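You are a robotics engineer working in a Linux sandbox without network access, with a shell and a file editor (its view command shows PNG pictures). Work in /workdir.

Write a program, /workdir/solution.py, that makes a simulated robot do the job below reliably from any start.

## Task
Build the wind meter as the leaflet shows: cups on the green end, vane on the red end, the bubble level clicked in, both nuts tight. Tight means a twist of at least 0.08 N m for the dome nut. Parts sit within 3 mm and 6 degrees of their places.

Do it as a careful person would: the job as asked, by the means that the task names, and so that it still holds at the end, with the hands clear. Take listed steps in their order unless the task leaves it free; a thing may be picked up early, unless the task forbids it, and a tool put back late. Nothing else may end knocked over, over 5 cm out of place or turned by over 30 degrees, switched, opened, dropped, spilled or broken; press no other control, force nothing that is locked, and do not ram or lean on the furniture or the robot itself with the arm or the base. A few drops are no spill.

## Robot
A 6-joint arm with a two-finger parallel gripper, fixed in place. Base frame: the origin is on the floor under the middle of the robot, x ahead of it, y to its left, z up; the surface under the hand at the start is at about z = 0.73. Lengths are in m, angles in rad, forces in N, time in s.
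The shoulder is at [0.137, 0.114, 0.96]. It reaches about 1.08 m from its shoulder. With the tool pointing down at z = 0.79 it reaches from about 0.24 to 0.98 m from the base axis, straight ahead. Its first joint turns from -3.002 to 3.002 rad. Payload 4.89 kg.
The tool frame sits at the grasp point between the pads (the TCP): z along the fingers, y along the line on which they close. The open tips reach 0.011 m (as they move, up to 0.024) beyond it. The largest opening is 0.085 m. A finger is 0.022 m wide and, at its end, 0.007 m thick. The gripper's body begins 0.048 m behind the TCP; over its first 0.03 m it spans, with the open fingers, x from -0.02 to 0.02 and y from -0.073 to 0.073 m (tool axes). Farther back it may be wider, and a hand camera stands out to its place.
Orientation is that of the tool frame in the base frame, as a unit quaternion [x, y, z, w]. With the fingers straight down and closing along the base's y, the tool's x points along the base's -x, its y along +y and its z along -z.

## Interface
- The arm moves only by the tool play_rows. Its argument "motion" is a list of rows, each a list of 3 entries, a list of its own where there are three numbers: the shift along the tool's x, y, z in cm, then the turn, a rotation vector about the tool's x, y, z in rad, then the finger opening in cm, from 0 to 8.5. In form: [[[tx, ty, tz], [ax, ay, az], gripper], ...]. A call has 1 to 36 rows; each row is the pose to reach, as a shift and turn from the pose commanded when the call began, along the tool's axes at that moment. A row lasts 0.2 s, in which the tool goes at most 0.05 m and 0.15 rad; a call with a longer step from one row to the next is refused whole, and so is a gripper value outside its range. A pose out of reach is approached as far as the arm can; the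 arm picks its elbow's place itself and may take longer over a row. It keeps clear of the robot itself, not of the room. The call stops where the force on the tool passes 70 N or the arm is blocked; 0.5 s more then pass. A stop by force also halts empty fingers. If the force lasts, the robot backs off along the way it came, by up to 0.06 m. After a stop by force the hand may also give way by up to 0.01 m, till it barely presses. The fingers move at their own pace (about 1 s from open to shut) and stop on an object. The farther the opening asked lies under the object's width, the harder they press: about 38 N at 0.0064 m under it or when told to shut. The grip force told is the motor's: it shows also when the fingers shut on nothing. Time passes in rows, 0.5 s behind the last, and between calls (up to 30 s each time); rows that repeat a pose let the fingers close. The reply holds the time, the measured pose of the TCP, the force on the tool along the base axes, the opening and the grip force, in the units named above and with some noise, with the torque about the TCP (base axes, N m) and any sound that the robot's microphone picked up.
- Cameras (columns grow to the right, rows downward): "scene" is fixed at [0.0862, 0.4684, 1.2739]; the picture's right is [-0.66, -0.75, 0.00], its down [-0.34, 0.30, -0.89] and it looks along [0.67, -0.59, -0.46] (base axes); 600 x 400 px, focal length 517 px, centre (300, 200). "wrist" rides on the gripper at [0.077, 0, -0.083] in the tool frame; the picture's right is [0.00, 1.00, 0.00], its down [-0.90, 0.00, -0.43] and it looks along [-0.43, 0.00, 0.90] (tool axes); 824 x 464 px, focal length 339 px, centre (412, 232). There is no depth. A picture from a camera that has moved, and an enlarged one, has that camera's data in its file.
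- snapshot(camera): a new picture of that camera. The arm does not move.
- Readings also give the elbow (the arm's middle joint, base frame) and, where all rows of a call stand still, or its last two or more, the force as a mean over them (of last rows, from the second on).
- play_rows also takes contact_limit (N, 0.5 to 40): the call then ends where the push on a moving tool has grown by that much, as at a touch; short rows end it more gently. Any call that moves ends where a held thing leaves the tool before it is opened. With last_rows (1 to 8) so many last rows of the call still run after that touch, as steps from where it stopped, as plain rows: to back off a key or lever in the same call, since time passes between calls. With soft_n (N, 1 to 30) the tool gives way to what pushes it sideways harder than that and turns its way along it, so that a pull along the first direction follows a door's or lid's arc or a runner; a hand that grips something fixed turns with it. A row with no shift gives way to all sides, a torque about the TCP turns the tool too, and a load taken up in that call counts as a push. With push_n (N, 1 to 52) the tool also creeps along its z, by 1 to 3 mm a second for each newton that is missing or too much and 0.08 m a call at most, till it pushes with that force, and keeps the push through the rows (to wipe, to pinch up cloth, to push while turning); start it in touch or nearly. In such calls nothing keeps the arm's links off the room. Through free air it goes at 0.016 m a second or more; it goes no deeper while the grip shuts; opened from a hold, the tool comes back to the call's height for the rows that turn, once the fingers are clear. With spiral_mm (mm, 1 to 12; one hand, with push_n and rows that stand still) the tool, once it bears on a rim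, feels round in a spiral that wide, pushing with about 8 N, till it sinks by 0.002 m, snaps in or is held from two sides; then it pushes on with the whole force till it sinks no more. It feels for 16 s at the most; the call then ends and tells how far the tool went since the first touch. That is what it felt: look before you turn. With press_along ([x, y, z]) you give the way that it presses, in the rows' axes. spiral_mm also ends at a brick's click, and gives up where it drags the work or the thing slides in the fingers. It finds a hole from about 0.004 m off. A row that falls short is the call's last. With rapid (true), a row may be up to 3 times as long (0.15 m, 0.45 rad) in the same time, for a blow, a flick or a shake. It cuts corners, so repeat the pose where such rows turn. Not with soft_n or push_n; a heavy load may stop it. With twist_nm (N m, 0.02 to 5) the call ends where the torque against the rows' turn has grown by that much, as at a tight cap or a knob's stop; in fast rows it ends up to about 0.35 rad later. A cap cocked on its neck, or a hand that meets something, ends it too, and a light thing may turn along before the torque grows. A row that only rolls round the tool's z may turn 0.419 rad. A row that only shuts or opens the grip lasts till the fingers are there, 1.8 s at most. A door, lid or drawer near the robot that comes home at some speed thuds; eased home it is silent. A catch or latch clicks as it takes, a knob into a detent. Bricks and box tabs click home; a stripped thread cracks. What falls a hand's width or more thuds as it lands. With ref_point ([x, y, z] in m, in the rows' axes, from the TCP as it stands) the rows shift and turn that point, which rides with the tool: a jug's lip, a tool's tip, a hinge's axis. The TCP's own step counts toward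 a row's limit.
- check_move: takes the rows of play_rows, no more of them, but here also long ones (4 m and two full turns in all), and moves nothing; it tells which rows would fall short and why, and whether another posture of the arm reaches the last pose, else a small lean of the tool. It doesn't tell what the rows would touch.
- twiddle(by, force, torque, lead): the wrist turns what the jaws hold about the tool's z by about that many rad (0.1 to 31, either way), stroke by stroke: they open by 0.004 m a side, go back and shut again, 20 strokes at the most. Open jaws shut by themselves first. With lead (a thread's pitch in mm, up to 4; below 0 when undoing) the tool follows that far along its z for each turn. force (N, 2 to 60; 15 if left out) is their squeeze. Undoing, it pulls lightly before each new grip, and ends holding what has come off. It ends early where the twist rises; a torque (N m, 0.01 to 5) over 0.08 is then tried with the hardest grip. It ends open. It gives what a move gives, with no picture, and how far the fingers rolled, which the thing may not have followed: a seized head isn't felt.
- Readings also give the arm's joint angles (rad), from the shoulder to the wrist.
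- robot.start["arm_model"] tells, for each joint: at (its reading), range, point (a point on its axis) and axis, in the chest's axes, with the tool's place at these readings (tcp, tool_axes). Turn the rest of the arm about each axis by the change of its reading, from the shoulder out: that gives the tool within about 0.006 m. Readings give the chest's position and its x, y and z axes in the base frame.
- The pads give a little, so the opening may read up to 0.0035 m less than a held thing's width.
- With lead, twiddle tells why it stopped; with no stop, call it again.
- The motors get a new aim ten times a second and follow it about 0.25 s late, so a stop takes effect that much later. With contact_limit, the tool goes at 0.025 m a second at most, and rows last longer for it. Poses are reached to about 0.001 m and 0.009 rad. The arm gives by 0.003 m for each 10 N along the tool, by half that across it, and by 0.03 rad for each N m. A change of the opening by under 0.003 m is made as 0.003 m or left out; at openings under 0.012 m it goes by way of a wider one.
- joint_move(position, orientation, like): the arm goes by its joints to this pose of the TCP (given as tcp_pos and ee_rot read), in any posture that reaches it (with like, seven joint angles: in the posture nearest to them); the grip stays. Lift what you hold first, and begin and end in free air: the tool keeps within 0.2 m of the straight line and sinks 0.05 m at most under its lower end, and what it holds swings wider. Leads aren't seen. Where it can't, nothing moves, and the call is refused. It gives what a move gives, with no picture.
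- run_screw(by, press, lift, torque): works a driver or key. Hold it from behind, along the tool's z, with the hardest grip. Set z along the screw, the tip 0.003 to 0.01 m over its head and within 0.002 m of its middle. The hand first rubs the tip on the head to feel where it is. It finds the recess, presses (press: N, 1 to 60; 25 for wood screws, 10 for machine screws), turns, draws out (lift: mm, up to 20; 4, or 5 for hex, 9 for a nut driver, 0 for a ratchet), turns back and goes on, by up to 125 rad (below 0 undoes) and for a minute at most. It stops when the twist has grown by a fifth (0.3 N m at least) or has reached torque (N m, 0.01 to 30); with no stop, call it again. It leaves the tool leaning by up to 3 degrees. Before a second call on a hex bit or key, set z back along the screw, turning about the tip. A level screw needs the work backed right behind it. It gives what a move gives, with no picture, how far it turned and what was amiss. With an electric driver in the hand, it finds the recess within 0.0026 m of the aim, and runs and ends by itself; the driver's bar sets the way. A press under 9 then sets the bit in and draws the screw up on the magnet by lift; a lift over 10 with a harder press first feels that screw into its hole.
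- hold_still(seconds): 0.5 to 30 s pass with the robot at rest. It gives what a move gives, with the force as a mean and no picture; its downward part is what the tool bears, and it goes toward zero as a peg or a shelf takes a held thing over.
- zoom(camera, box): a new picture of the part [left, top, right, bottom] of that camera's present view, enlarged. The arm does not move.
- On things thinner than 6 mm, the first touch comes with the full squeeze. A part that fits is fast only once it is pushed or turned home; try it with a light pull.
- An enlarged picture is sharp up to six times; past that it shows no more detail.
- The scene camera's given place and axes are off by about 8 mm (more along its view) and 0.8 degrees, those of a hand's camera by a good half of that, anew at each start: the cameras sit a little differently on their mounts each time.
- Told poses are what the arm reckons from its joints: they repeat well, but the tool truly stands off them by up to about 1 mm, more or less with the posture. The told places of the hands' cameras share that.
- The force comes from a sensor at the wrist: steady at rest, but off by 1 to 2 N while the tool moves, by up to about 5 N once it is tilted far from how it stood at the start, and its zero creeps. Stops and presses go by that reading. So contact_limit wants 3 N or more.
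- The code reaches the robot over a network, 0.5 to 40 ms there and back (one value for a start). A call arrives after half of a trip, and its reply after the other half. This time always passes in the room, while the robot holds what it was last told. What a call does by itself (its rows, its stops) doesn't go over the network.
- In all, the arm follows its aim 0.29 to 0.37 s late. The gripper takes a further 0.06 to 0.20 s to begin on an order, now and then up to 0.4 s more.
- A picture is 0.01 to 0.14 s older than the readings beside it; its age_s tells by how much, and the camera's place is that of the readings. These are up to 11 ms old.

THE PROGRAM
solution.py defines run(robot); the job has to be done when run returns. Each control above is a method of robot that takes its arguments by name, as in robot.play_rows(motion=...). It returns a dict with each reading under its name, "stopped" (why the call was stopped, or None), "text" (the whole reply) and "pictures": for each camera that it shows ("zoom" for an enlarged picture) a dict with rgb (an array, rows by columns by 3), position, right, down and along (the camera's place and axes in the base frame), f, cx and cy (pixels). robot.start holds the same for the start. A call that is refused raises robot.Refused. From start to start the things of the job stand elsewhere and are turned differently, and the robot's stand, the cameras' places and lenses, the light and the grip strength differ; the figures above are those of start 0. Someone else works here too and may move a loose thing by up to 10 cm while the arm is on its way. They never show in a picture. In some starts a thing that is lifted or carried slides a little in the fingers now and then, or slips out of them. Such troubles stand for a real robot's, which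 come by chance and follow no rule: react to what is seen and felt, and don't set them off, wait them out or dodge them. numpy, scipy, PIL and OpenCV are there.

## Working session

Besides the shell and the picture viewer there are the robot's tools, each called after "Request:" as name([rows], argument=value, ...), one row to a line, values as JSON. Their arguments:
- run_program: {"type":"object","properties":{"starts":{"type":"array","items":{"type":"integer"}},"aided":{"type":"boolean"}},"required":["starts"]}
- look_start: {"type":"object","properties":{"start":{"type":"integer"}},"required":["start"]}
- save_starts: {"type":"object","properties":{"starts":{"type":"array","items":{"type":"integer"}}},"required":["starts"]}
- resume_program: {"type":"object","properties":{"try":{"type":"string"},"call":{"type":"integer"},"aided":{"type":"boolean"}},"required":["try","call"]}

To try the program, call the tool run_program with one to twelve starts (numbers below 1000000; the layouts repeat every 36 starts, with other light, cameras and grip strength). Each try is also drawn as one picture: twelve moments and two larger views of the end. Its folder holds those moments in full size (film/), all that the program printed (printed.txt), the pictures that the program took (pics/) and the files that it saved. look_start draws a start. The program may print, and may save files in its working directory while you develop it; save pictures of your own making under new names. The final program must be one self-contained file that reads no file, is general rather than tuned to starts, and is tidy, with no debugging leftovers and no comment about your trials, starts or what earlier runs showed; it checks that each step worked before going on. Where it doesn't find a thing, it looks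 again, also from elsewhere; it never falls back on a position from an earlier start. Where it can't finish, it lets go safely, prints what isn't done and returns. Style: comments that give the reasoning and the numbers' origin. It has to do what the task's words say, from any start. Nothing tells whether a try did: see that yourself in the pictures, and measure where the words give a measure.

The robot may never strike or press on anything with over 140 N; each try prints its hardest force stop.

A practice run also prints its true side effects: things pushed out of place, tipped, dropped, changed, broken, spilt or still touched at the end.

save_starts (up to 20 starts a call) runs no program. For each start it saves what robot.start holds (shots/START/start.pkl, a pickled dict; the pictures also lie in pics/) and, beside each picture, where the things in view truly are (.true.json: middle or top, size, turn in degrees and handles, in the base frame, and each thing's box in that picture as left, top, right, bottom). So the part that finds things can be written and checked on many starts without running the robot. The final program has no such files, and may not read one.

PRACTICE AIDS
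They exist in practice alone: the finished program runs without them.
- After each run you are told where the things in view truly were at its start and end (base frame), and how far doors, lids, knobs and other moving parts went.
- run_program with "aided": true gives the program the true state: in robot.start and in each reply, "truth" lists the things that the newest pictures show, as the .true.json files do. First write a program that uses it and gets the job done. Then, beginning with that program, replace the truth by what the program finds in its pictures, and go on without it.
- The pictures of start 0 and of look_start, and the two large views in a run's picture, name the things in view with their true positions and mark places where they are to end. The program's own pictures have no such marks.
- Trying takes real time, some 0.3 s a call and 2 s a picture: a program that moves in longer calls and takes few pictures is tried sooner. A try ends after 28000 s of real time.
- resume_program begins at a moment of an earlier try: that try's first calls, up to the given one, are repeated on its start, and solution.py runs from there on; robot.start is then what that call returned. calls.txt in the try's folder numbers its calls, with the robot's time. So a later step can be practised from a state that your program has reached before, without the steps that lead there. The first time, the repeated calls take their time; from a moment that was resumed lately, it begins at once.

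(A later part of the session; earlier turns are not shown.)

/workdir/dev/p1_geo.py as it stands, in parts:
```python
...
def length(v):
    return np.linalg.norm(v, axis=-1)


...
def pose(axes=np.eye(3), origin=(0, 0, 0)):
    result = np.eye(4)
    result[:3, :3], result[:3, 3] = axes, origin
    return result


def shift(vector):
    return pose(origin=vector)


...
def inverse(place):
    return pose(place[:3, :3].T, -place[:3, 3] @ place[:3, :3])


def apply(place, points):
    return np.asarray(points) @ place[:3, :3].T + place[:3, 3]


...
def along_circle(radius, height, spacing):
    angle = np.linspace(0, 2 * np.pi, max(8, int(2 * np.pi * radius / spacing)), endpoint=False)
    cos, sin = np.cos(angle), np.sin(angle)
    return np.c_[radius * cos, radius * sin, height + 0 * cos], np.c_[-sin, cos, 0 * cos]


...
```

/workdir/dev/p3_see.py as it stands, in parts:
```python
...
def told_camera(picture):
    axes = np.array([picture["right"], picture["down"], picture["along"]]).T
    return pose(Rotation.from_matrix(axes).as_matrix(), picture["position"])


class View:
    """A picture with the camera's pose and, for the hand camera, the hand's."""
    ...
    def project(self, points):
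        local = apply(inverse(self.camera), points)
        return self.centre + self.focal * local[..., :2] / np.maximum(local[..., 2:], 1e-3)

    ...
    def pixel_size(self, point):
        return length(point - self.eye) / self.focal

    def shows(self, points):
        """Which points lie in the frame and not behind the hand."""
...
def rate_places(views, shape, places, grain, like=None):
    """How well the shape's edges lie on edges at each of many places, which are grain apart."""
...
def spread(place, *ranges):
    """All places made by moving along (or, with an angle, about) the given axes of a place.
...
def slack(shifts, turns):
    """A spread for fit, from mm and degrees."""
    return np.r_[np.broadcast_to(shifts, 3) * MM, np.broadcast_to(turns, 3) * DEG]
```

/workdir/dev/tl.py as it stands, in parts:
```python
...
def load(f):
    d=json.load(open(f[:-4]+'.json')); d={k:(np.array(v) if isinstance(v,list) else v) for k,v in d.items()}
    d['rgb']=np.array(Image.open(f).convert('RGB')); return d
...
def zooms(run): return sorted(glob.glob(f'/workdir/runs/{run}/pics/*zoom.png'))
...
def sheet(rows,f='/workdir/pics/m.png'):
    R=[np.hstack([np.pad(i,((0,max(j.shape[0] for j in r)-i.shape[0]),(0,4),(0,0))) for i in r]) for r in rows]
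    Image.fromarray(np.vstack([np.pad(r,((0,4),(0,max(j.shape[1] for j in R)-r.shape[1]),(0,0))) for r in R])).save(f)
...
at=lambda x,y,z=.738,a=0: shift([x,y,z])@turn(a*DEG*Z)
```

```bash
cd /workdir; cat dev/p3_see.py; cat dev/p4_arm.py
```

```text
# ----------------------------------------------------------------------------------------
# Pictures, and fitting shapes to their edges
# ----------------------------------------------------------------------------------------

FAINT = 5.0     # a step in shade of this size counts as half an edge; the grain stays under it


def told_camera(picture):
    axes = np.array([picture["right"], picture["down"], picture["along"]]).T
    return pose(Rotation.from_matrix(axes).as_matrix(), picture["position"])


class View:
    """A picture with the camera's pose and, for the hand camera, the hand's."""

    def __init__(self, picture, correction=SAME, mount=None, opening=0.0):
        self.rgb = np.asarray(picture["rgb"])
        self.told = told_camera(picture)
        self.camera = self.told @ correction
        self.hand = None if mount is None else self.told @ inverse(mount)
        self.opening = opening
        self.focal = picture["f"]
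        self.centre = np.array([picture["cx"], picture["cy"]]) - 0.5
        self.size = np.array(self.rgb.shape[1::-1])
        # The square root spreads the dark shades, where the black parts have their edges.
        self.shades = cv2.GaussianBlur(16 * np.sqrt(self.rgb.astype(np.float32) + 6), (0, 0), 0.8)

    @property
    def eye(self):
        return self.camera[:3, 3]

    def project(self, points):
        local = apply(inverse(self.camera), points)
        return self.centre + self.focal * local[..., :2] / np.maximum(local[..., 2:], 1e-3)

    def on_plane(self, pixels, height):
        slopes = (np.asarray(pixels, float) - self.centre) / self.focal
        rays = np.concatenate([slopes, np.ones_like(slopes[..., :1])], -1) @ self.camera[:3, :3].T
        return self.eye + rays * (height - self.eye[2]) / np.minimum(rays[..., 2:], -1e-6)

    def pixel_size(self, point):
        return length(point - self.eye) / self.focal

    def shows(self, points):
        """Which points lie in the frame and not behind the hand."""
        pixels = self.project(points)
        shown = ((pixels > 4) & (pixels < self.size - 5)).all(-1)
        if self.hand is not None:
            low, high = hand_boxes(self.opening)[:, :9]
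            eye, ends = apply(inverse(self.hand), self.eye), apply(inverse(self.hand), points)
            ray = (ends - eye)[..., None, :] + 1e-9
            first, second = (low - 0.5 * MM - eye) / ray, (high + 0.5 * MM - eye) / ray
            enters, leaves = np.minimum(first, second).max(-1), np.maximum(first, second).min(-1)
            shown &= ~((enters < leaves) & (enters < 1) & (leaves > 0)).any(-1)
        return shown

    def outline(self, shape, place, most=500):
        """The edges of a shape that this view shows, in the shape's frame."""
        spacing = max(5 * self.pixel_size(place[:3, 3]), shape.size / 120)
        points, ways = shape.edges(apply(inverse(place), self.eye), spacing)
        keep = np.flatnonzero(self.shows(apply(place, points)))
        keep = keep[np.linspace(0, len(keep) - 1, min(most, len(keep))).astype(int)]
        return points[keep], ways[keep]

    def steps_across(self, points, ways, reach):
        """Look reach pixels to both sides of each point; gives where the shade steps, and how much."""
        pixels = self.project(points)
        along = unit(self.project(points + 0.1 * MM * ways) - pixels)
        normal = np.c_[along[:, 1], -along[:, 0]]
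        offsets = np.arange(-reach - 2, reach + 3.0)
        grid = (pixels[:, None, None] + offsets[:, None, None] * normal[:, None, None]
                + np.linspace(-3, 3, 5)[:, None] * along[:, None, None])
        shades = cv2.remap(self.shades, grid.reshape(len(points), -1, 2).astype(np.float32), None,
                           cv2.INTER_LINEAR, borderMode=cv2.BORDER_REPLICATE)
        shades = shades.reshape(len(points), len(offsets), 5, 3).mean(2)
        step = length(shades[:, 2:] - shades[:, :-2]) / np.sqrt(3)
        before, here, after = step[:, :-2], step[:, 1:-1], step[:, 2:]
        peak = (here >= before) & (here > after)
        vertex = 0.5 * (before - after) / np.minimum(before - 2 * here + after, -1e-6)
        return pixels, normal, offsets[2:-2] + peak * vertex, peak * here

    def edge_maps(self, shrink):
        """For eight directions, how much each spot of the shrunk picture looks like such an edge."""
        small = cv2.resize(self.shades, None, fx=1 / shrink, fy=1 / shrink, interpolation=cv2.INTER_AREA)
        right, down = (cv2.Sobel(small, cv2.CV_32F, *d) / 4 for d in ((1, 0), (0, 1)))
        steps = np.array([length(down * np.cos(a) - right * np.sin(a)) / np.sqrt(3)
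                          for a in np.arange(8) * np.pi / 8], np.float32)
        steps = np.maximum(steps - np.roll(steps, 4, 0), 0)
        return np.pad(steps / (steps + 3 * FAINT), ((0, 0), (1, 1), (1, 1)))


def rate_places(views, shape, places, grain, like=None):
    """How well the shape's edges lie on edges at each of many places, which are grain apart."""
    like = places[len(places) // 2] if like is None else like
    places = np.asarray(places)
    total = np.zeros(len(places))
    for view in views:
        points, ways = view.outline(shape, like, most=160)
        if len(points) < 8:
            continue
        shrink = max(1.0, grain / view.pixel_size(like[:3, 3]))
        maps = view.edge_maps(shrink)
        for first in range(0, len(places), 2000):
            some = places[first:first + 2000]
            pixels, ahead = (view.project(p @ some[:, :3, :3].transpose(0, 2, 1) + some[:, None, :3, 3])
                             for p in (points, points + 0.1 * MM * ways))
            way = np.arctan2(*np.moveaxis(ahead - pixels, -1, 0)[::-1])
            cell = np.clip((pixels + 0.5) / shrink + 1, 0, np.array(maps.shape[:0:-1]) - 1).astype(int)
            found = maps[np.round(way * 8 / np.pi).astype(int) % 8, cell[..., 1], cell[..., 0]]
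            total[first:first + 2000] += found.mean(1) / len(views)
    return total


def spread(place, *ranges):
    """All places made by moving along (or, with an angle, about) the given axes of a place.

    Each range is (move, axis, reach, step), move being shift or turn.
    """
    places = place[None]
    for move, axis, reach, step in ranges:
        count = round(reach / step)
        moves = np.array([move(axis * step * k) for k in range(-count, count + 1)])
        places = (places[:, None] @ moves[None]).reshape(-1, 4, 4)
    return places


def fit(views, shape, place, slack, reach=1.2 * MM, expected=None):
    """Pull a shape's edges onto the edges in the views; gives its place and the share that met one.

    slack is the spread of the place about the expected one: three shifts and three turns in
    the shape's frame. Each edge point is drawn to all steps of shade near it, the nearer and
    stronger the more, and "near" narrows from round to round.
    """
    expected = place if expected is None else expected
    stiffness = np.diag(1 / np.square(slack))
    met = 0.0
    for near in (reach, reach / 2.5, reach / 5):
        seen = []
        for view in views:
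            points, ways = view.outline(shape, place)
            if len(points) >= 8:
                pixel = view.pixel_size(place[:3, 3])
                pixels = int(np.clip(near / pixel, 3, 30))
                seen.append((view, points, pixel, pixels)
                            + view.steps_across(apply(place, points), ways @ place[:3, :3].T, pixels))
        if not seen:
            return place, 0.0
        for narrowing in np.geomspace(2, 5, 5):
            away = inverse(expected) @ place
            matrix, pull, shares = stiffness.copy(), -stiffness @ np.r_[away[:3, 3], turn_vector(away)], []
            for view, points, pixel, pixels, start, normal, offset, step in seen:
                world = apply(place, points)
                now = view.project(world)
                miss = offset - ((now - start) * normal).sum(1)[:, None]
                strength = step ** 2 / (step ** 2 + FAINT ** 2)
                draw = strength * np.sqrt(step / FAINT) * np.exp(-0.5 * (miss / max(0.7, pixels / narrowing)) ** 2)
                drawn = draw.sum(1)
                slope = np.stack([((view.project(world + 0.01 * MM * axis) - now) * normal).sum(1)
                                  for axis in place[:3, :3].T], 1) / (0.01 * MM)
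                slope = np.c_[slope, np.cross(points, slope)]
                # Errors of neighbouring points are alike, so a view counts as 30 readings,
                # each good to half a pixel or, where that is finer, to the model's 0.1 mm.
                weight = drawn / (drawn + 0.2) * 30 / len(points) / max(0.5, 0.1 * MM / pixel) ** 2
                matrix += (slope.T * weight) @ slope
                pull += (slope.T * weight) @ ((draw * miss).sum(1) / (drawn + 1e-9))
                shares.append((strength * (np.abs(miss) < max(1.0, 0.25 * MM / pixel))).max(1))
            change = np.linalg.solve(matrix, pull)
            place = place @ shift(change[:3]) @ turn(change[3:])
            met = np.concatenate(shares).mean()
    return place, met


def slack(shifts, turns):
    """A spread for fit, from mm and degrees."""
    return np.r_[np.broadcast_to(shifts, 3) * MM, np.broadcast_to(turns, 3) * DEG]


# ----------------------------------------------------------------------------------------
# The arm and the hand camera
# ----------------------------------------------------------------------------------------

ROW_SHIFT, ROW_TURN, ROWS = 0.045, 0.13, 36     # a little under the limits of play_rows


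class Arm:
    """Moves by absolute poses, and works out beforehand which of them the arm reaches."""

    def __init__(self, robot):
        self.robot = robot
        model = robot.start["arm_model"]
        real = [k for k, axis in enumerate(model["axis"]) if np.any(axis)]
        self.real, self.limits = real, np.array(model["range"])[real]
        base, shoulder, elbow, wrist, bend, _ = np.array(model["point"])[real]
        sideways, outward = np.array(model["axis"])[real][[1, 4]]
        self.base = base + robot.start["chest position"]
        self.upper_arm, self.forearm = (length(v - (v @ sideways) * sideways) for v in (elbow - shoulder, wrist - elbow))
        self.side_step = (bend - base) @ sideways
        self.wrist_step = abs((model["tcp"] - bend) @ outward)
        self.hand_length = (model["tcp"] - bend) @ np.array(model["tool_axes"][2])
        self.note(robot.start)
        self.aim = self.place.copy()
        self.opening = min(self.width, 85 * MM)

    def note(self, reply):
        self.place = pose(Rotation.from_quat(reply["ee_rot"]).as_matrix(), reply["tcp_pos"])
        self.joints = np.array(reply["joint angles"])[self.real]
        self.force = np.array(reply.get("mean force", reply["ft_force"]))
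        self.width = reply["grip_width"]
        self.text = reply["text"]
        return reply["stopped"]

    @property
    def flipped(self):
        return self.joints[4] < 0

    def solve(self, place, flipped=False):
        """Joint angles for a pose, elbow up, or None if it is out of easy reach."""
        tool_x, _, tool_z, tcp = place[:3].T
        centre = tcp - self.hand_length * tool_z - self.base
        if length(centre[:2]) < 0.28:
            return None
        swing = heading(centre) - np.arcsin(self.side_step / length(centre[:2]))
        out, side = level_way(swing), level_way(swing + np.pi / 2)
        bend = np.arccos(np.clip(tool_z @ side, -1, 1)) * (-1 if flipped else 1)
        if abs(np.sin(bend)) < 0.35:    # near this stretch the wrist would spin round
            return None
        pitch = np.arctan2(-(tool_z @ out) / np.sin(bend), -tool_z[2] / np.sin(bend))
        link = np.cos(pitch) * out - np.sin(pitch) * Z
        roll = np.arctan2(tool_x @ np.cross(link, tool_z), -tool_x @ link)
        wrist = centre - self.wrist_step * link
        cos = (((wrist @ out) ** 2 + wrist[2] ** 2 - self.upper_arm ** 2 - self.forearm ** 2)
               / (2 * self.upper_arm * self.forearm))
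        if not -1 < cos < np.cos(0.22):     # 5 mm short of the stretched arm
            return None
        elbow = np.arccos(cos)
        shoulder = np.arctan2(wrist @ out, wrist[2]) - np.arctan2(self.forearm * np.sin(elbow),
                                                                 self.upper_arm + self.forearm * cos)
        middle = self.limits[3].mean()
        joints = np.array([wrap(swing), shoulder, elbow, middle + wrap(shoulder + elbow - pitch - middle), bend, roll])
        return joints if ((joints > self.limits[:, 0] + 0.15) & (joints < self.limits[:, 1] - 0.15)).all() else None

    def forward(self, joints):
        """The tool's pose at these joint angles, and the middle of the first wrist joint."""
        swing, shoulder, elbow, wrist_turn, bend, roll = joints
        out, side = level_way(swing), level_way(swing + np.pi / 2)
        wrist = self.base + sum(size * (np.sin(a) * out + np.cos(a) * Z)
                                for size, a in ((self.upper_arm, shoulder), (self.forearm, shoulder + elbow)))
        wrist += self.side_step * side
        pitch = shoulder + elbow - wrist_turn
        link = np.cos(pitch) * out - np.sin(pitch) * Z
        tool_z = np.cos(bend) * side + np.sin(bend) * np.cross(side, link)
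        tool_x = -np.cos(roll) * link + np.sin(roll) * np.cross(link, tool_z)
        return pose(np.array([tool_x, np.cross(tool_z, tool_x), tool_z]).T,
                    wrist + self.wrist_step * link + self.hand_length * tool_z), wrist

    def bearing(self, point):
        """The yaw in which the hand leans straight away from the shoulder."""
        away = (point - self.base)[:2]
        return heading(away) - np.arcsin(min(1, self.side_step / length(away)))

    def move(self, *places, opening=None, step=ROW_SHIFT, rest=0, **options):
        """Go through the places on straight lines. Gives the reason if the robot stopped."""
        if opening is not None:
            self.opening = float(np.clip(opening, 0, 85 * MM))
        path, last = [], self.aim
        for place in places or [self.aim]:
            between = inverse(last) @ place
            count = int(max(length(between[:3, 3]) / step, length(turn_vector(between)) / ROW_TURN) + 0.999)
            path += [blend(last, place, (k + 1) / max(count, 1)) for k in range(max(count, 1))]
            last = place
        path += [last] * rest
        while path:
            # A call ends before its turn nears half a circle, where rotation vectors jump.
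            moves = [inverse(self.aim) @ place for place in path[:ROWS]]
            moves = list(itertools.takewhile(lambda m: length(turn_vector(m)) < 2.8, moves))
            rows = [[(100 * m[:3, 3]).tolist(), turn_vector(m).tolist(), 100 * self.opening] for m in moves]
            stopped = self.note(self.robot.play_rows(motion=rows, **options))
            if stopped:
                self.aim = self.nearest([self.aim] + path[:len(rows)])
                return stopped
            self.aim, path = path[len(rows) - 1], path[len(rows):]
        # The arm takes its aim in steps of 0.9 mm and 9 mrad. A larger miss means that
        # the aim reckoned here has drifted from the robot's own.
        miss = inverse(self.aim) @ self.place
        if "push_n" in options or length(miss[:3, 3]) > 6 * MM or length(turn_vector(miss)) > 0.03:
            self.aim = self.place.copy()
        return None

    def nearest(self, path):
        """The pose on a path that the tool has got to."""
        fine = [blend(a, b, share) for a, b in zip(path, path[1:]) for share in np.linspace(0, 1, 21)]
        miss = [inverse(place) @ self.place for place in fine]
        best = fine[np.argmin([length(m[:3, 3]) + 0.03 * length(turn_vector(m)) for m in miss])].copy()
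        way = unit(path[-1][:3, 3] - path[0][:3, 3])
        best[:3, 3] += way * ((self.place[:3, 3] - best[:3, 3]) @ way)
        return best

    def settle(self, place):
        """In free air: go to a pose, and take up any drift of the aim."""
        self.move(place, rest=2)
        for _ in range(2):
            miss = inverse(place) @ self.place
            if length(miss[:3, 3]) < 0.75 * MM and length(turn_vector(miss)) < 0.0095:
                break
            self.aim = blend(self.aim, self.place, 0.6)
            self.move(place, rest=2)

    def grip(self, opening):
        stopped = self.move(opening=opening, rest=2)
        return self.width


class Eye:
    """The hand camera. Its true place on the hand is found once, by calibrate."""

    def __init__(self, arm):
        self.arm = arm
        picture = arm.robot.start["pictures"]["wrist"]
        self.mount = inverse(arm.place) @ told_camera(picture)
        self.focal, self.size = picture["f"], np.array(picture["rgb"].shape[1::-1])
        self.correction = SAME

    def zoom(self, box):
        picture = self.arm.robot.zoom(camera="wrist", box=[int(round(edge)) for edge in box])["pictures"]["zoom"]
        return View(picture, self.correction, self.mount, self.arm.width)

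    def look(self, points, border=6 * MM):
        """An enlarged picture that takes in the points; six times is as sharp as it gets."""
        local = apply(inverse(self.arm.place @ self.mount @ self.correction), np.reshape(points, (-1, 3)))
        pixels = self.size / 2 + self.focal * local[:, :2] / np.maximum(local[:, 2:], 0.02)
        low, high = pixels.min(0), pixels.max(0)
        needed = high - low + 2 * border * self.focal / max(local[:, 2].min(), 0.02)
        half = self.size / 2 * np.clip((needed / self.size).max(), 1 / 6, 1)
        middle = np.clip((low + high) / 2, half, self.size - half)
        return self.zoom(np.r_[middle - half, middle + half])

    def stand(self, point, distance, yaw, slant, off_axis=12 * DEG):
        """The hand's pose to see a point toward yaw, slant from the plumb line."""
        hand = pointing_down(yaw, slant - off_axis)
        hand[:3, 3] = point - distance * pointing_down(yaw, slant)[:3, 2] - hand[:3, :3] @ self.mount[:3, 3]
        return hand
```

```bash
cd /workdir; cat dev/tl.py; cat dev/base.py; cat dev/mk.sh; cat dev/mont.py
```

```text
import glob,json,pickle,time,sys,os
from PIL import Image
for f in sorted(glob.glob('/workdir/dev/p[0-9]*.py')): exec(compile(open(f).read(),f,'exec'))
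np.set_printoptions(precision=4, suppress=True, linewidth=200)
def load(f):
    d=json.load(open(f[:-4]+'.json')); d={k:(np.array(v) if isinstance(v,list) else v) for k,v in d.items()}
    d['rgb']=np.array(Image.open(f).convert('RGB')); return d
COR0=shift(np.array([-2.9213,-0.7908,-0.7435])*MM)@turn(np.array([-13.6588,3.9999,10.2507])*MM)
def zooms(run): return sorted(glob.glob(f'/workdir/runs/{run}/pics/*zoom.png'))
def draw(v,items,crop=True,size=400,gamma=.7):
    im=(255*(v.rgb/255.)**gamma).astype(np.uint8).copy(); allp=[]
    for sh,T in items:
        uv=v.project(apply(T,v.outline(sh,T,900)[0])); allp.append(uv)
    uv=np.concatenate(allp)
    if len(uv)==0: return np.zeros((size,size,3),np.uint8)
    lo,hi=uv.min(0),uv.max(0); c=(lo+hi)/2; h=(hi-lo).max()/2*1.12+5; k=size/2/h
    M=np.array([[-k,0,size/2+k*c[0]],[0,-k,size/2+k*c[1]]]); im=cv2.warpAffine(im,M,(size,size),flags=cv2.INTER_CUBIC)
    for p in uv@M[:,:2].T+M[:,2]:
        x,y=np.round(p).astype(int)
        if 0<=x<size-1 and 0<=y<size-1: im[y:y+1+(size>380),x:x+1+(size>380)]=(255,0,255)
    return im
def sheet(rows,f='/workdir/pics/m.png'):
    R=[np.hstack([np.pad(i,((0,max(j.shape[0] for j in r)-i.shape[0]),(0,4),(0,0))) for i in r]) for r in rows]
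    Image.fromarray(np.vstack([np.pad(r,((0,4),(0,max(j.shape[1] for j in R)-r.shape[1]),(0,0))) for r in R])).save(f)
def grid(tiles,n,f='/workdir/pics/m.png'): sheet([tiles[i:i+n] for i in range(0,len(tiles),n)],f)
def show(T): return np.r_[T[:3,3]*1e3,Rotation.from_matrix(T[:3,:3]).as_euler('ZYX',degrees=True)].round(2)
def sharp(vs,sh,T,sig=.2*MM):
    s=[]
    for v in vs:
        P,W=v.outline(sh,T,700)
        if len(P)<8: continue
        px=v.pixel_size(T[:3,3]); _,_,off,st=v.steps_across(apply(T,P),W@T[:3,:3].T,8)
        s.append((st**2/(st**2+FAINT**2)*np.exp(-.5*(off/max(.8,sig/px))**2)).max(1).mean())
    return np.mean(s)
def tune(make,dims,sets,sl,steps=(.5,.25,.12)):
    dims=dict(dims); Ts=[T for vs,T in sets]
    def ev(d,refit):
        sh=make(**d); tot=0; out=[]
        for (vs,_),T in zip(sets,Ts):
            if refit: T,_=fit(vs,sh,T,sl,reach=.6*MM)
            out.append(T); tot+=sharp(vs,sh,T)
        return tot/len(sets),out
    for st in steps:
        best,Ts=ev(dims,True)
        for k in dims:
            for sg in (1,-1):
                while True:
                    d=dict(dims);d[k]+=sg*st; s,t=ev(d,REFIT)
                    if s>best+1e-4: best,dims,Ts=s,d,t
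                    else: break
    print(make(**dims).name,round(best,3),{k:round(v,2) for k,v in dims.items()},[show(T) for T in Ts][:2]); return dims,Ts
REFIT=True
at=lambda x,y,z=.738,a=0: shift([x,y,z])@turn(a*DEG*Z)
import numpy as np, cv2, time
from scipy.spatial.transform import Rotation as Rot
np.set_printoptions(precision=4, suppress=True, linewidth=200)
CAM_T=np.array([0.077,0,-0.083])
def unit(v): v=np.array(v,float); return v/np.linalg.norm(v)
def down(yaw=0., tilt=0.):
    """tool z down, camera on the side opposite to heading yaw; tilt>0 points the fingers along the heading"""
    R0=np.array([[-1,0,0],[0,1,0],[0,0,-1.]])
    return Rot.from_euler('z',yaw).as_matrix()@Rot.from_euler('y',-tilt).as_matrix()@R0
class Arm:
    def __init__(s,robot):
        s.r=robot; s.take(robot.start); s.grip=min(8.5,s.width*100)
    def take(s,r):
        s.last=r
        s.p=np.array(r['tcp_pos'],float); s.R=Rot.from_quat(r['ee_rot']).as_matrix()
        s.F=np.array(r['ft_force']); s.width=r['grip_width']
        return r
    def rows(s,p,R,grip,step=0.04,astep=0.12):
        d=s.R.T@(np.array(p)-s.p); a=Rot.from_matrix(s.R.T@R).as_rotvec()
        n=max(1,int(np.ceil(max(np.linalg.norm(d)/step,np.linalg.norm(a)/astep))))
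        return [[list(map(float,d*100*k/n)),list(map(float,a*k/n)),float(grip)] for k in range(1,n+1)]
    def go(s,p,R=None,grip=None,step=0.04,astep=0.12,hold=0,**kw):
        if R is None: R=s.R
        if grip is not None: s.grip=grip
        while True:
            rows=s.rows(p,R,s.grip,step,astep)
            if len(rows)+hold<=36:
                return s.take(s.r.play_rows(motion=rows+[rows[-1]]*hold,**kw))
            r=s.take(s.r.play_rows(motion=rows[:30],**kw))
            if r['stopped']: return r
    def truth(s):
        return s.last.get('truth')
def proj(pic,P):
    d=np.asarray(P,float)-pic['position']; z=d@pic['along']
    return np.stack([pic['cx']+pic['f']*(d@pic['right'])/z,pic['cy']+pic['f']*(d@pic['down'])/z],-1)
def view(a,P,dist,yaw=0,elev=0.,off=0.,half=0.04,grip=None):
    """camera at dist from P, the ray elev from vertical; off: ray angle from tool z"""
    R=down(yaw,elev-off)
    ray=down(yaw,elev)[:,2]
    a.go(np.array(P)-dist*ray-R@CAM_T,R,hold=2,grip=grip)
    return shot(a,P,half)
def shot(a,P,half):
    Rc=a.R@np.array([[0,1,0],[-.9027,0,-.4302],[-.4302,0,.9027]]).T
    d=Rc.T@(np.array(P)-a.p-a.R@CAM_T)
    u,v=412+339*d[0]/d[2],232+339*d[1]/d[2]; h=max(39,339*half/d[2]); w=h*824/464
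    h=min(h,231);w=min(w,411)
    u=np.clip(u,w,824-w);v=np.clip(v,h,464-h)
    return a.r.zoom(camera='wrist',box=[int(u-w),int(v-h),int(u+w),int(v+h)])['pictures']['zoom']
def rotv(v):
    return cv2.Rodrigues(np.asarray(v,float))[0]
class Kin:
    def __init__(s,start):
        m=start['arm_model']; A=np.array(start['chest axes'],float).T; o=np.array(start['chest position'])
        s.idx=[i for i,a in enumerate(m['axis']) if np.any(a)]
        s.at=np.array(m['at'])[s.idx]; s.lim=np.array(m['range'])[s.idx]
        s.pt=np.array(m['point'])[s.idx]+o; s.ax=np.array([unit(m['axis'][i]) for i in s.idx])
        s.tcp=np.array(m['tcp'])+o; s.R=np.array(m['tool_axes']).T
    def fk(s,q):
        R=np.eye(3);t=np.zeros(3);P=[];A=[]
        for k in range(6):
            P.append(R@s.pt[k]+t);A.append(R@s.ax[k])
            Q=rotv(s.ax[k]*(q[k]-s.at[k])); t=t+R@(s.pt[k]-Q@s.pt[k]); R=R@Q
        return R@s.tcp+t,R@s.R,np.array(P),np.array(A)
    def ik(s,p,R,q):
        q=np.array(q,float)
        for _ in range(40):
            t,Q,P,A=s.fk(q)
            e=np.r_[p-t,0.3*cv2.Rodrigues(R@Q.T)[0].ravel()]
            if np.linalg.norm(e)<1e-4: return q
            J=np.r_[np.cross(A,t-P).T,0.3*A.T]
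            d=np.linalg.solve(J.T@J+1e-5*np.eye(6),J.T@e)
            q=np.clip(q+d*min(1,0.5/np.abs(d).max()),s.lim[:,0]+.1,s.lim[:,1]-.1)
        return None
def backproj(pic,u,v,z):
    d=pic['along']+np.asarray((u-pic['cx'])/pic['f'])[...,None]*pic['right']+np.asarray((v-pic['cy'])/pic['f'])[...,None]*pic['down']
    return pic['position']+d*((z-pic['position'][2])/d[...,2])[...,None]
def mat_from_scene(pic):
    im=cv2.GaussianBlur(pic['rgb'],(0,0),1).astype(float)+4
    g=(im[...,1]/im[...,0]>1.08)&(im[...,1]/im[...,2]>1.04)&(im[...,1]>45)
    n,lab,st,_=cv2.connectedComponentsWithStats(cv2.morphologyEx(g.astype(np.uint8),cv2.MORPH_OPEN,np.ones((3,3))))
    k=1+np.argmax(st[1:,4]); v,u=np.nonzero(lab==k)
    P=backproj(pic,u,v,0.738)[:,:2]
    (c,wh,ang)=cv2.minAreaRect((P*1000).astype(np.float32))
    c=np.array(c)/1000; ang=np.radians(ang)+(np.pi/2 if wh[0]>wh[1] else 0)
    if np.cos(ang)*c[0]+np.sin(ang)*c[1]<0: ang-=np.pi
    return c,(ang+np.pi)%(2*np.pi)-np.pi,np.sort(wh)/1000
#!/bin/bash
cd /workdir/dev; cat "$@" > ../solution.py
import sys,glob
from PIL import Image
# usage: mont.py out cols scale crop files...
out,cols,sc,crop=sys.argv[1],int(sys.argv[2]),float(sys.argv[3]),int(sys.argv[4]); fs=sys.argv[5:]
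ims=[]
from PIL import ImageDraw
for f in fs:
    im=Image.open(f).convert('RGB')
    if 'film' not in f and 'scene' not in f and im.size==(824,464): im=im.rotate(180)
    if crop: w,h=im.size; im=im.crop(((w-crop)//2,0,(w+crop)//2,h))
    im=im.resize((int(im.size[0]*sc),int(im.size[1]*sc)),Image.LANCZOS)
    ImageDraw.Draw(im).text((2,2),f.split('/')[-1][:-4],fill=(255,0,255))
    ims.append(im)
w=max(i.size[0] for i in ims);h=max(i.size[1] for i in ims)
W=Image.new('RGB',(w*cols,h*((len(ims)+cols-1)//cols)))
for i,im in enumerate(ims): W.paste(im,((i%cols)*w,(i//cols)*h))
W.save(out)
```

```bash
cd /workdir; cat dev/e1.py; ls shots/0 shots/0/pics start0/pics; cat shots/0/pics/*wrist.true.json | head -c 5000; ls runs
```

```text
def run(robot):
    a=Arm(robot); k=Kin(robot.start)
    q=lambda: np.array(a.last['joint angles'])[k.idx]
    def err(p,R): return (a.p-p)*1e3, Rot.from_matrix(a.R@R.T).as_rotvec()*1e3
    sc=robot.start['pictures']['scene']
    P=np.array([.62,0.0,.92]); az=np.arctan2(*(P-sc['position'])[1::-1])
    for y,g in((az+np.pi/2,1.),(az,1.),(az,4.2)):
        R=down(y); a.go(P,R,grip=g,hold=3); print('first',*err(P,R))
        for i in range(3):
            a.go(P,R); print('   corr',*err(P,R))
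        u,v=proj(sc,P+[0,0,.07]); robot.zoom(camera='scene',box=[int(u-150),int(v-100),int(u+150),int(v+100)])
    R=down(0); a.go(P,R,grip=0)
    for d in (.0003,.0003,.0003,-.0003,-.0003,.001,-.001):
        p0=a.p; a.take(robot.play_rows(motion=[[[d*100,0,0],[0,0,0],0]])); print(d*1e3,(a.p-p0)*1e3)
    # look at the shafts
    for S in ([.768,-.01,.83],[.768,-.24,.82]):
        a.go([a.p[0],a.p[1],.96]); view(a,S,.27,0,1.05,.2,half=.05); view(a,np.array(S)+[0,0,.035],.2,0,.9,.2,half=.02)
    a.go([a.p[0],a.p[1],.96])
    a.go([.768,-.04,.93],down(0)); a.go([.768,-.04,.825],down(0))
    r=a.go([.768,-.04,.80],contact_limit=3); print(a.p,a.F)
    for i in range(5):
        a.take(robot.play_rows(motion=[[[0,0,.2],[0,0,0],0]]*3)); print(a.p,a.F)
    a.go([.768,-.04,.95],down(0))
    a.go([.70,.03,1.0],down(0))
    Rh=down(0,np.pi/2)@rotv([0,0,np.pi/2]); 
    for Rh in (Rh,Rh@rotv([0,0,np.pi])):
      for q6 in (-2,0,2):
        s=k.ik(np.array([.72,.03,.97]),Rh,q()+[0,0,0,-1.57,-3.14,0]-[0,0,0,0,0,q()[5]-q6]); print(s)
    like=np.insert(s,2,0)
    try:
        r=a.take(robot.joint_move(position=[.72,.03,.97],orientation=Rot.from_matrix(Rh).as_quat().tolist(),like=like.tolist())); print(r['text'])
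    except robot.Refused as e: print('refused',e)
    robot.snapshot(camera='scene')
shots/0:
pics
start.pkl

shots/0/pics:
000_scene.json
000_scene.png
000_scene.true.json
000_wrist.json
000_wrist.png
000_wrist.true.json

start0/pics:
000_scene.json
000_scene.png
000_wrist.json
000_wrist.png
{"time_s": 0.0, "things": [{"name": "cross arm on its foot", "centre": [0.768, -0.125, 0.806], "size": [0.269, 0.1, 0.136], "yaw": -90.0, "tilt": 0, "foot_top_z": [0.738, 0.874], "box": [343, 275, 541, 378]}, {"name": "speed sensor", "centre": [0.67, 0.191, 0.742], "size": [0.027, 0.027, 0.009], "yaw": 94.0, "tilt": 0, "foot_top_z": [0.738, 0.747], "box": [699, 230, 729, 253]}, {"name": "tall housing", "centre": [0.61, 0.115, 0.763], "size": [0.038, 0.038, 0.05], "yaw": 170.0, "tilt": 0, "foot_top_z": [0.738, 0.788], "box": [647, 178, 712, 222]}, {"name": "ball bearing", "centre": [0.653, 0.055, 0.752], "size": [0.019, 0.018, 0.006], "yaw": -90.0, "tilt": 0, "foot_top_z": [0.749, 0.755], "box": [600, 225, 619, 242]}, {"name": "cup hub", "centre": [0.861, -0.017, 0.749], "size": [0.042, 0.042, 0.022], "yaw": 176.0, "tilt": 0, "foot_top_z": [0.738, 0.76], "box": [506, 346, 538, 375]}, {"name": "wind cup", "centre": [0.839, 0.267, 0.744], "size": [0.08, 0.021, 0.04], "yaw": 168.0, "tilt": 90, "foot_top_z": [0.725, 0.763], "box": [695, 329, 755, 368]}, {"name": "wind cup", "centre": [0.8, 0.126, 0.764], "size": [0.08, 0.021, 0.04], "yaw": 90.0, "tilt": 5, "foot_top_z": [0.743, 0.786], "box": [610, 320, 676, 347]}, {"name": "wind cup", "centre": [0.738, 0.126, 0.764], "size": [0.08, 0.021, 0.04], "yaw": 90.0, "tilt": 5, "foot_top_z": [0.743, 0.786], "box": [622, 282, 693, 309]}, {"name": "direction sensor", "centre": [0.911, -0.152, 0.742], "size": [0.027, 0.027, 0.009], "yaw": 79.0, "tilt":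 0, "foot_top_z": [0.738, 0.747], "box": [419, 375, 437, 392]}, {"name": "short housing", "centre": [0.603, -0.113, 0.752], "size": [0.038, 0.038, 0.028], "yaw": -30.0, "tilt": 0, "foot_top_z": [0.738, 0.766], "box": [449, 174, 485, 210]}, {"name": "ball bearing", "centre": [0.653, -0.305, 0.752], "size": [0.019, 0.018, 0.006], "yaw": -90.0, "tilt": 0, "foot_top_z": [0.749, 0.755], "box": [290, 228, 308, 245]}, {"name": "vane hub", "centre": [0.672, -0.397, 0.749], "size": [0.042, 0.042, 0.022], "yaw": -54.0, "tilt": 0, "foot_top_z": [0.738, 0.76], "box": [205, 230, 247, 267]}, {"name": "vane tail", "centre": [0.756, -0.39, 0.783], "size": [0.108, 0.011, 0.066], "yaw": -90.0, "tilt": 0, "foot_top_z": [0.75, 0.816], "box": [175, 308, 251, 345]}, {"name": "vane pointer", "centre": [0.831, -0.367, 0.761], "size": [0.062, 0.014, 0.022], "yaw": -90.0, "tilt": 0, "foot_top_z": [0.75, 0.772]}, {"name": "dome nut", "centre": [0.598, 0.217, 0.747], "size": [0.024, 0.023, 0.018], "yaw": 125.0, "tilt": 0, "foot_top_z": [0.738, 0.756], "box": [747, 172, 780, 196]}, {"name": "dome nut", "centre": [0.579, -0.266, 0.747], "size": [0.024, 0.023, 0.018], "yaw": 99.0, "tilt": 0, "foot_top_z": [0.738, 0.756], "box": [315, 159, 339, 184]}]}002_start0
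003_start0
004_start0
005_start0
006_start0
007_start1
007_start12
007_start16
007_start3
007_start4
007_start5
007_start6
007_start7
007_start8
007_start9
008_start0
009_start0
```

View /workdir/start0/pics/000_scene.png

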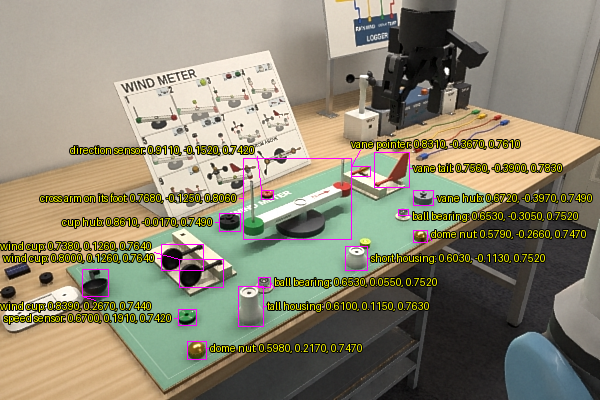

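View /workdir/start0/pics/000_wrist.png

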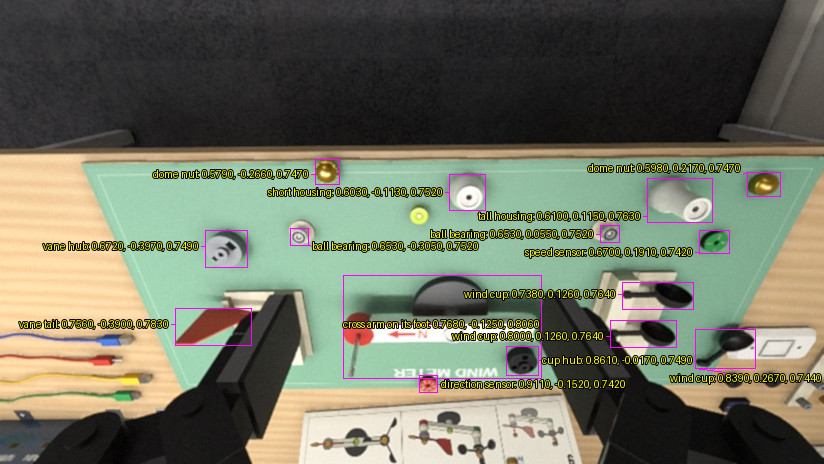

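```bash
cd /workdir; cat dev/t6.py; ls runs/007_start1/pics; python dev/mont.py pics/m.png 3 0.8 0 $(ls runs/007_start4/pics/*zoom.png | head -6)
```

```text
exec(open('/workdir/dev/tl.py').read())
class R: pass
for s in (0,3,6,9):
    r=R(); r.start=pickle.load(open(f'/workdir/shots/{s}/start.pkl','rb')); a=Arm(r)
    print(a.upper_arm,a.forearm,a.side_step,a.wrist_step,a.hand_length,a.solve(a.place)-a.joints,show(inverse(a.place)@a.forward(a.joints)[0]))
T=pose(Rotation.from_quat([0.499, -0.499, 0.502, -0.5]).as_matrix(),[0.7201, 0.0303, 0.9697]); print(a.solve(T,True))
000_scene.json
000_scene.png
000_wrist.json
000_wrist.png
002_zoom.json
002_zoom.png
005_zoom.json
005_zoom.png
007_zoom.json
007_zoom.png
009_zoom.json
009_zoom.png
012_zoom.json
012_zoom.png
014_zoom.json
014_zoom.png
018_zoom.json
018_zoom.png
021_zoom.json
021_zoom.png
025_zoom.json
025_zoom.png
028_zoom.json
028_zoom.png
032_zoom.json
032_zoom.png
035_zoom.json
035_zoom.png
039_zoom.json
039_zoom.png
043_zoom.json
043_zoom.png
046_zoom.json
046_zoom.png
```

View /workdir/pics/m.png

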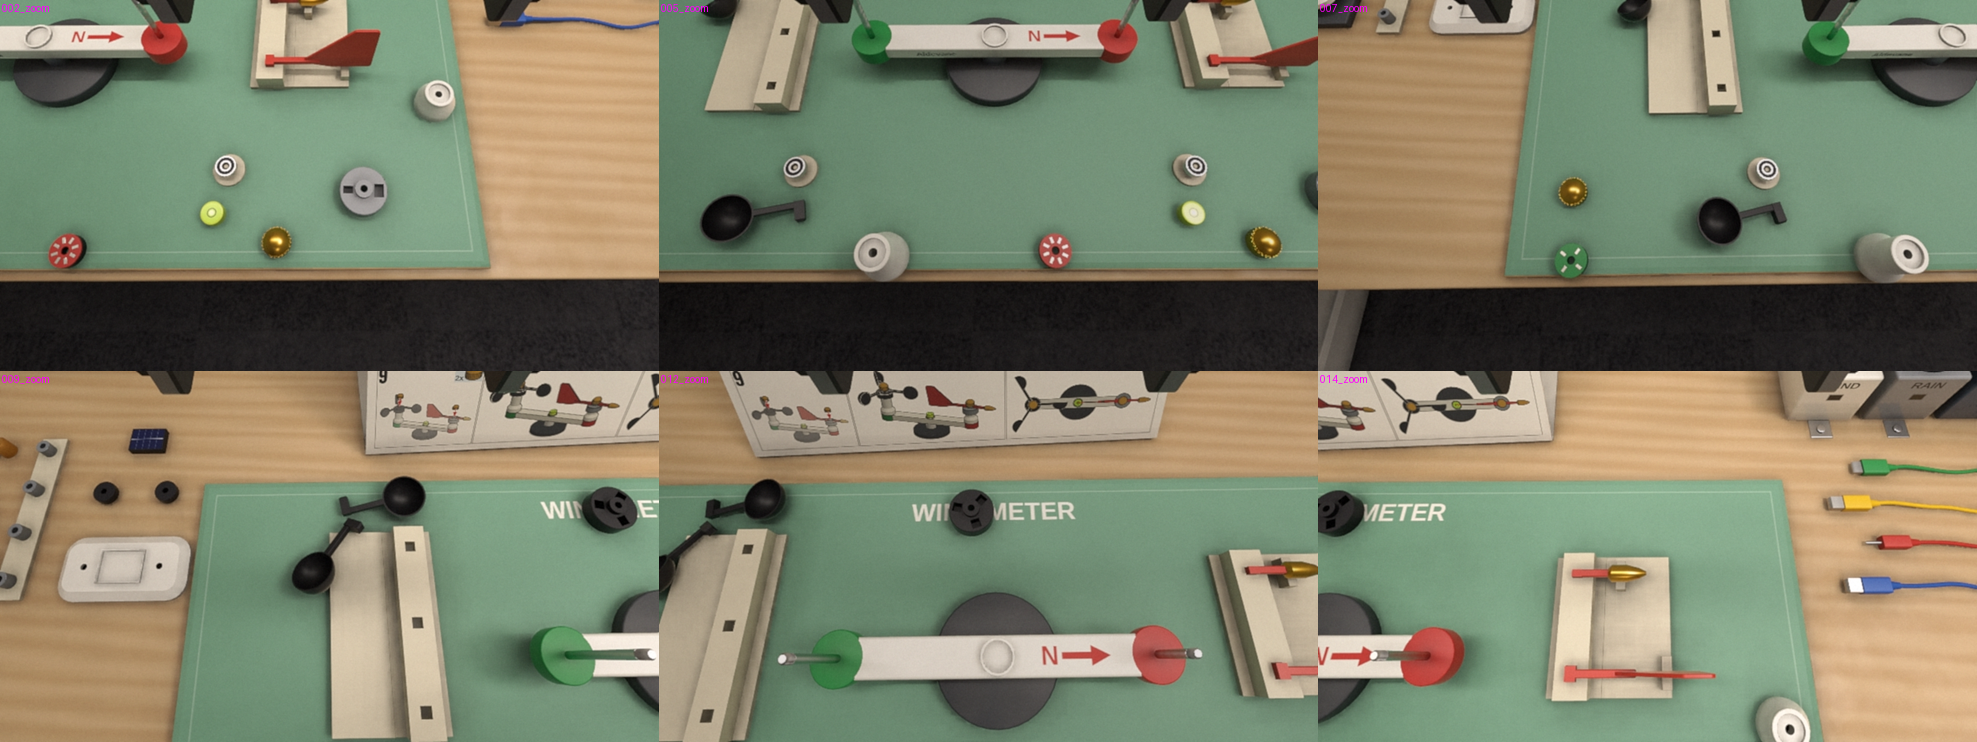

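```bash
cd /workdir; cat >> dev/tl.py <<'E'
class R_: pass
def start_of(s): return pickle.load(open(f'/workdir/shots/{s}/start.pkl','rb'))
def truth(s):
    out={}
    for c in ('scene','wrist'):
        for t in json.load(open(f'/workdir/shots/{s}/pics/000_{c}.true.json'))['things']: out[(t['name'],tuple(t['centre']))]=t
    return list(out.values())
def mount_of(s):
    st=start_of(s); return inverse(pose(Rotation.from_quat(st['ee_rot']).as_matrix(),st['tcp_pos']))@told_camera(st['pictures']['wrist'])
def overview(s): m=mount_of(s); return [View(load(f),SAME,m,.085) for f in zooms(f'007_start{s}')[:6]]
SS=(1,3,4,5,6,7,8,9,12,16)
E
cat > dev/t7.py <<'E'
exec(open('/workdir/dev/tl.py').read())
from collections import defaultdict
D=defaultdict(list); tiles=[]
for s in SS:
    vs=overview(s)
    im=np.concatenate([v.rgb[::4,::4].reshape(-1,3) for v in vs]).astype(float)+1
    g=(im[:,1]/im[:,0]>1.08)&(im[:,1]/im[:,2]>1.04)&(im[:,1]>45); mat=np.median(im[g],0); print(s,mat,g.mean().round(2),len(truth(s)))
    row=[]
    for nm in ('speed sensor','direction sensor','tall housing','short housing','ball bearing','cup hub','vane hub','dome nut','vane pointer','vane tail','wind cup','bubble level'):
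        ts=[t for t in truth(s) if t['name']==nm]
        if not ts: row.append(np.zeros((100,100,3),np.uint8)); continue
        t=ts[0]; c=np.r_[t['centre'][:2],t['foot_top_z'][1]-.002]
        v=min([v for v in vs if v.shows(c[None])[0]] or vs,key=lambda v:length(v.project(c)-v.size/2))
        u=v.project(c); k=v.pixel_size(c)/.0007
        row.append(np.clip(cv2.warpAffine(v.rgb,np.array([[-k,0,50+k*u[0]],[0,-k,50+k*u[1]]]),(100,100))*(np.array([100,145,115])/mat),0,255).astype(np.uint8))
    tiles.append(row)
sheet(tiles)
E
python dev/t7.py
```

```text
1 [122. 164. 148.] 0.46 16
3 [158. 212. 189.] 0.45 16
4 [115. 146. 120.] 0.42 16
5 [128. 166. 149.] 0.43 16
6 [135. 173. 146.] 0.44 16
7 [110. 147. 127.] 0.43 16
8 [115. 145. 122.] 0.43 16
9 [108. 148. 127.] 0.45 16
12 [111. 149. 131.] 0.44 16
16 [123. 174. 161.] 0.44 16
```

View /workdir/pics/m.png

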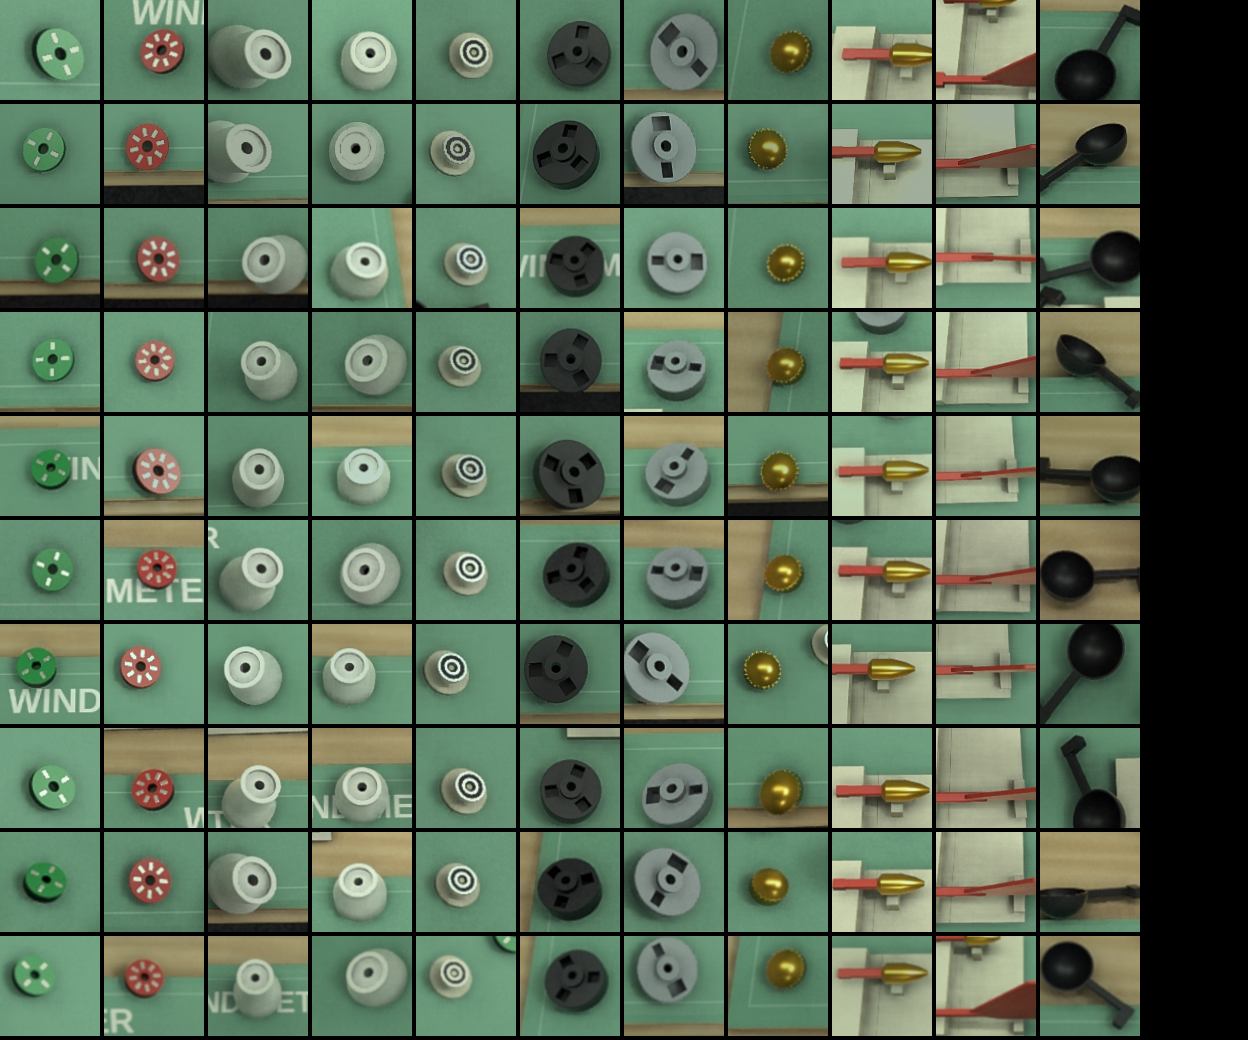

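```bash
cd /workdir; cat > dev/t8.py <<'E'
exec(open('/workdir/dev/tl.py').read())
from collections import defaultdict
D=defaultdict(list)
ring=lambda r0,r1,z: np.concatenate([along_circle(r*MM,z*MM,1*MM)[0] for r in np.linspace(r0,r1,3)])
bar=lambda x0,x1,y0,y1,z: np.array([(x,y,z) for x in np.linspace(x0,x1,8) for y in np.linspace(y0,y1,3)])*MM
K={'speed sensor':(SPEED_SENSOR,ring(5,12,8.5)),'direction sensor':(DIRECTION_SENSOR,ring(11,12.5,8.5)),'tall housing':(TALL_HOUSING,ring(5,12,49)),'short housing':(SHORT_HOUSING,ring(5,12,27)),
 'ball bearing':(BEARING,ring(4,9,6)),'cup hub':(CUP_HUB,ring(10,19,16)),'vane hub':(VANE_HUB,ring(10,19,16)),'dome nut':(NUT,ring(3,10,14))}
def feat(v,P,mat):
    u=v.project(P).round().astype(int); c=np.median(v.rgb[u[:,1],u[:,0]],0)*np.array([100,145,115])/mat
    l=np.log(c+10); return [l[0]-l[1],l[2]-l[1],l[1]]
for s in SS:
    vs=overview(s)
    im=np.concatenate([v.rgb[::4,::4].reshape(-1,3) for v in vs]).astype(float)+1
    g=(im[:,1]/im[:,0]>1.08)&(im[:,1]/im[:,2]>1.04)&(im[:,1]>45); mat=np.median(im[g],0)
    for t in truth(s):
        nm=t['name']
        if nm in K:
            sh,P=K[nm]; T0=at(*t['centre'][:2],t['foot_top_z'][0]); L=[(nm,P)]
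        elif nm.startswith('cross'):
            sh=CROSS_ARM;T0=at(*t['centre'][:2],.738,t['yaw']); L=[('beam',bar(-90,-20,-8,8,50)),('gcap',ring(8,16,50)-[.115,0,0]),('rcap',ring(8,16,50)+[.115,0,0]),('foot',bar(-20,20,36,44,13)),('foot',bar(-20,20,-44,-36,13))]
        elif nm=='vane pointer':
            sh=POINTER;T0=at(*t['centre'][:2],.7645,t['yaw'])@shift([-.027,0,0]); L=[('stem',bar(-2,22,-1,1,3)),('nose',bar(30,48,-3,3,6)),('rail',bar(-8,8,-45,-25,-3)),('plate',bar(25,70,-45,-25,-21))]
        else: continue
        for v in vs:
            if not all(v.shows(apply(T0,P)).all() for _,P in L): continue
            pl=spread(T0,(shift,X,.012,.0015),(shift,Y,.012,.0015)); T=pl[rate_places([v],sh,pl,.0015).argmax()]
            T,met=fit([v],sh,T,slack([5,5,.1],[.01,.01,1]))
            for n,P in L:
                if v.shows(apply(T,P)).all(): D[n].append(feat(v,apply(T,P),mat)+[met])
for n,a in D.items():
    a=np.array(a); print(f'{n:17}',len(a),'med',np.median(a,0).round(2),'min',a.min(0).round(2),'max',a.max(0).round(2))
l=np.log(np.array([100,145,115])+10);print(l[0]-l[1],l[2]-l[1],l[1])
E
time python dev/t8.py
```

```text
beam              11 med [-0.08 -0.1   5.4   0.65] min [-0.09 -0.13  5.34  0.4 ] max [-0.06 -0.09  5.46  0.74]
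gcap              11 med [-0.85 -0.58  4.91  0.65] min [-0.94 -0.64  4.84  0.4 ] max [-0.72 -0.52  5.    0.74]
rcap              11 med [ 0.76 -0.1   4.46  0.65] min [ 0.53 -0.13  4.2   0.4 ] max [ 0.87 -0.07  4.66  0.74]
foot              22 med [-0.09 -0.04  4.43  0.65] min [-0.13 -0.12  4.31  0.4 ] max [-0.06 -0.02  5.36  0.74]
speed sensor      19 med [-0.57 -0.44  4.98  0.79] min [-0.94 -0.64  4.83  0.4 ] max [-0.34 -0.28  5.2   0.95]
tall housing      17 med [-0.07 -0.1   5.33  0.64] min [-0.09 -0.12  5.2   0.52] max [-0.05 -0.09  5.45  0.71]
ball bearing      40 med [-0.11 -0.12  5.2   0.67] min [-0.24 -0.19  4.8   0.43] max [-0.05 -0.06  5.58  0.87]
cup hub           15 med [-0.07 -0.05  4.07  0.66] min [-0.11 -0.06  3.86  0.26] max [-0.06 -0.03  4.29  0.8 ]
direction sensor  19 med [ 0.59 -0.11  4.47  0.89] min [ 0.29 -0.18  4.16  0.46] max [ 0.87 -0.09  4.96  0.97]
short housing     18 med [-0.07 -0.11  5.41  0.65] min [-0.12 -0.13  5.22  0.4 ] max [-0.06 -0.07  5.46  0.73]
vane hub          17 med [-0.1  -0.05  5.03  0.68] min [-0.12 -0.06  4.87  0.45] max [-0.08 -0.03  5.14  0.73]
stem              18 med [ 0.77 -0.18  4.47  0.67] min [ 0.63 -0.22  4.36  0.43] max [ 0.89 -0.14  4.62  0.76]
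nose              18 med [ 0.14 -0.92  4.79  0.67] min [ 0.03 -1.14  4.58  0.43] max [ 0.23 -0.6   5.07  0.76]
rail              18 med [-0.05 -0.17  5.36  0.67] min [-0.07 -0.18  5.22  0.43] max [-0.03 -0.11  5.45  0.76]
plate             18 med [-0.05 -0.18  5.28  0.67] min [-0.07 -0.19  5.18  0.43] max [-0.03 -0.13  5.37  0.76]
dome nut          29 med [ 0.12 -1.04  4.5   0.67] min [ 0.06 -1.14  4.36  0.24] max [ 0.2  -0.97  4.62  0.97]
-0.3429447511268302 -0.21511137961694526 5.043425116919247
real	0m11.456s
user	0m11.480s
sys	0m0.307s
```

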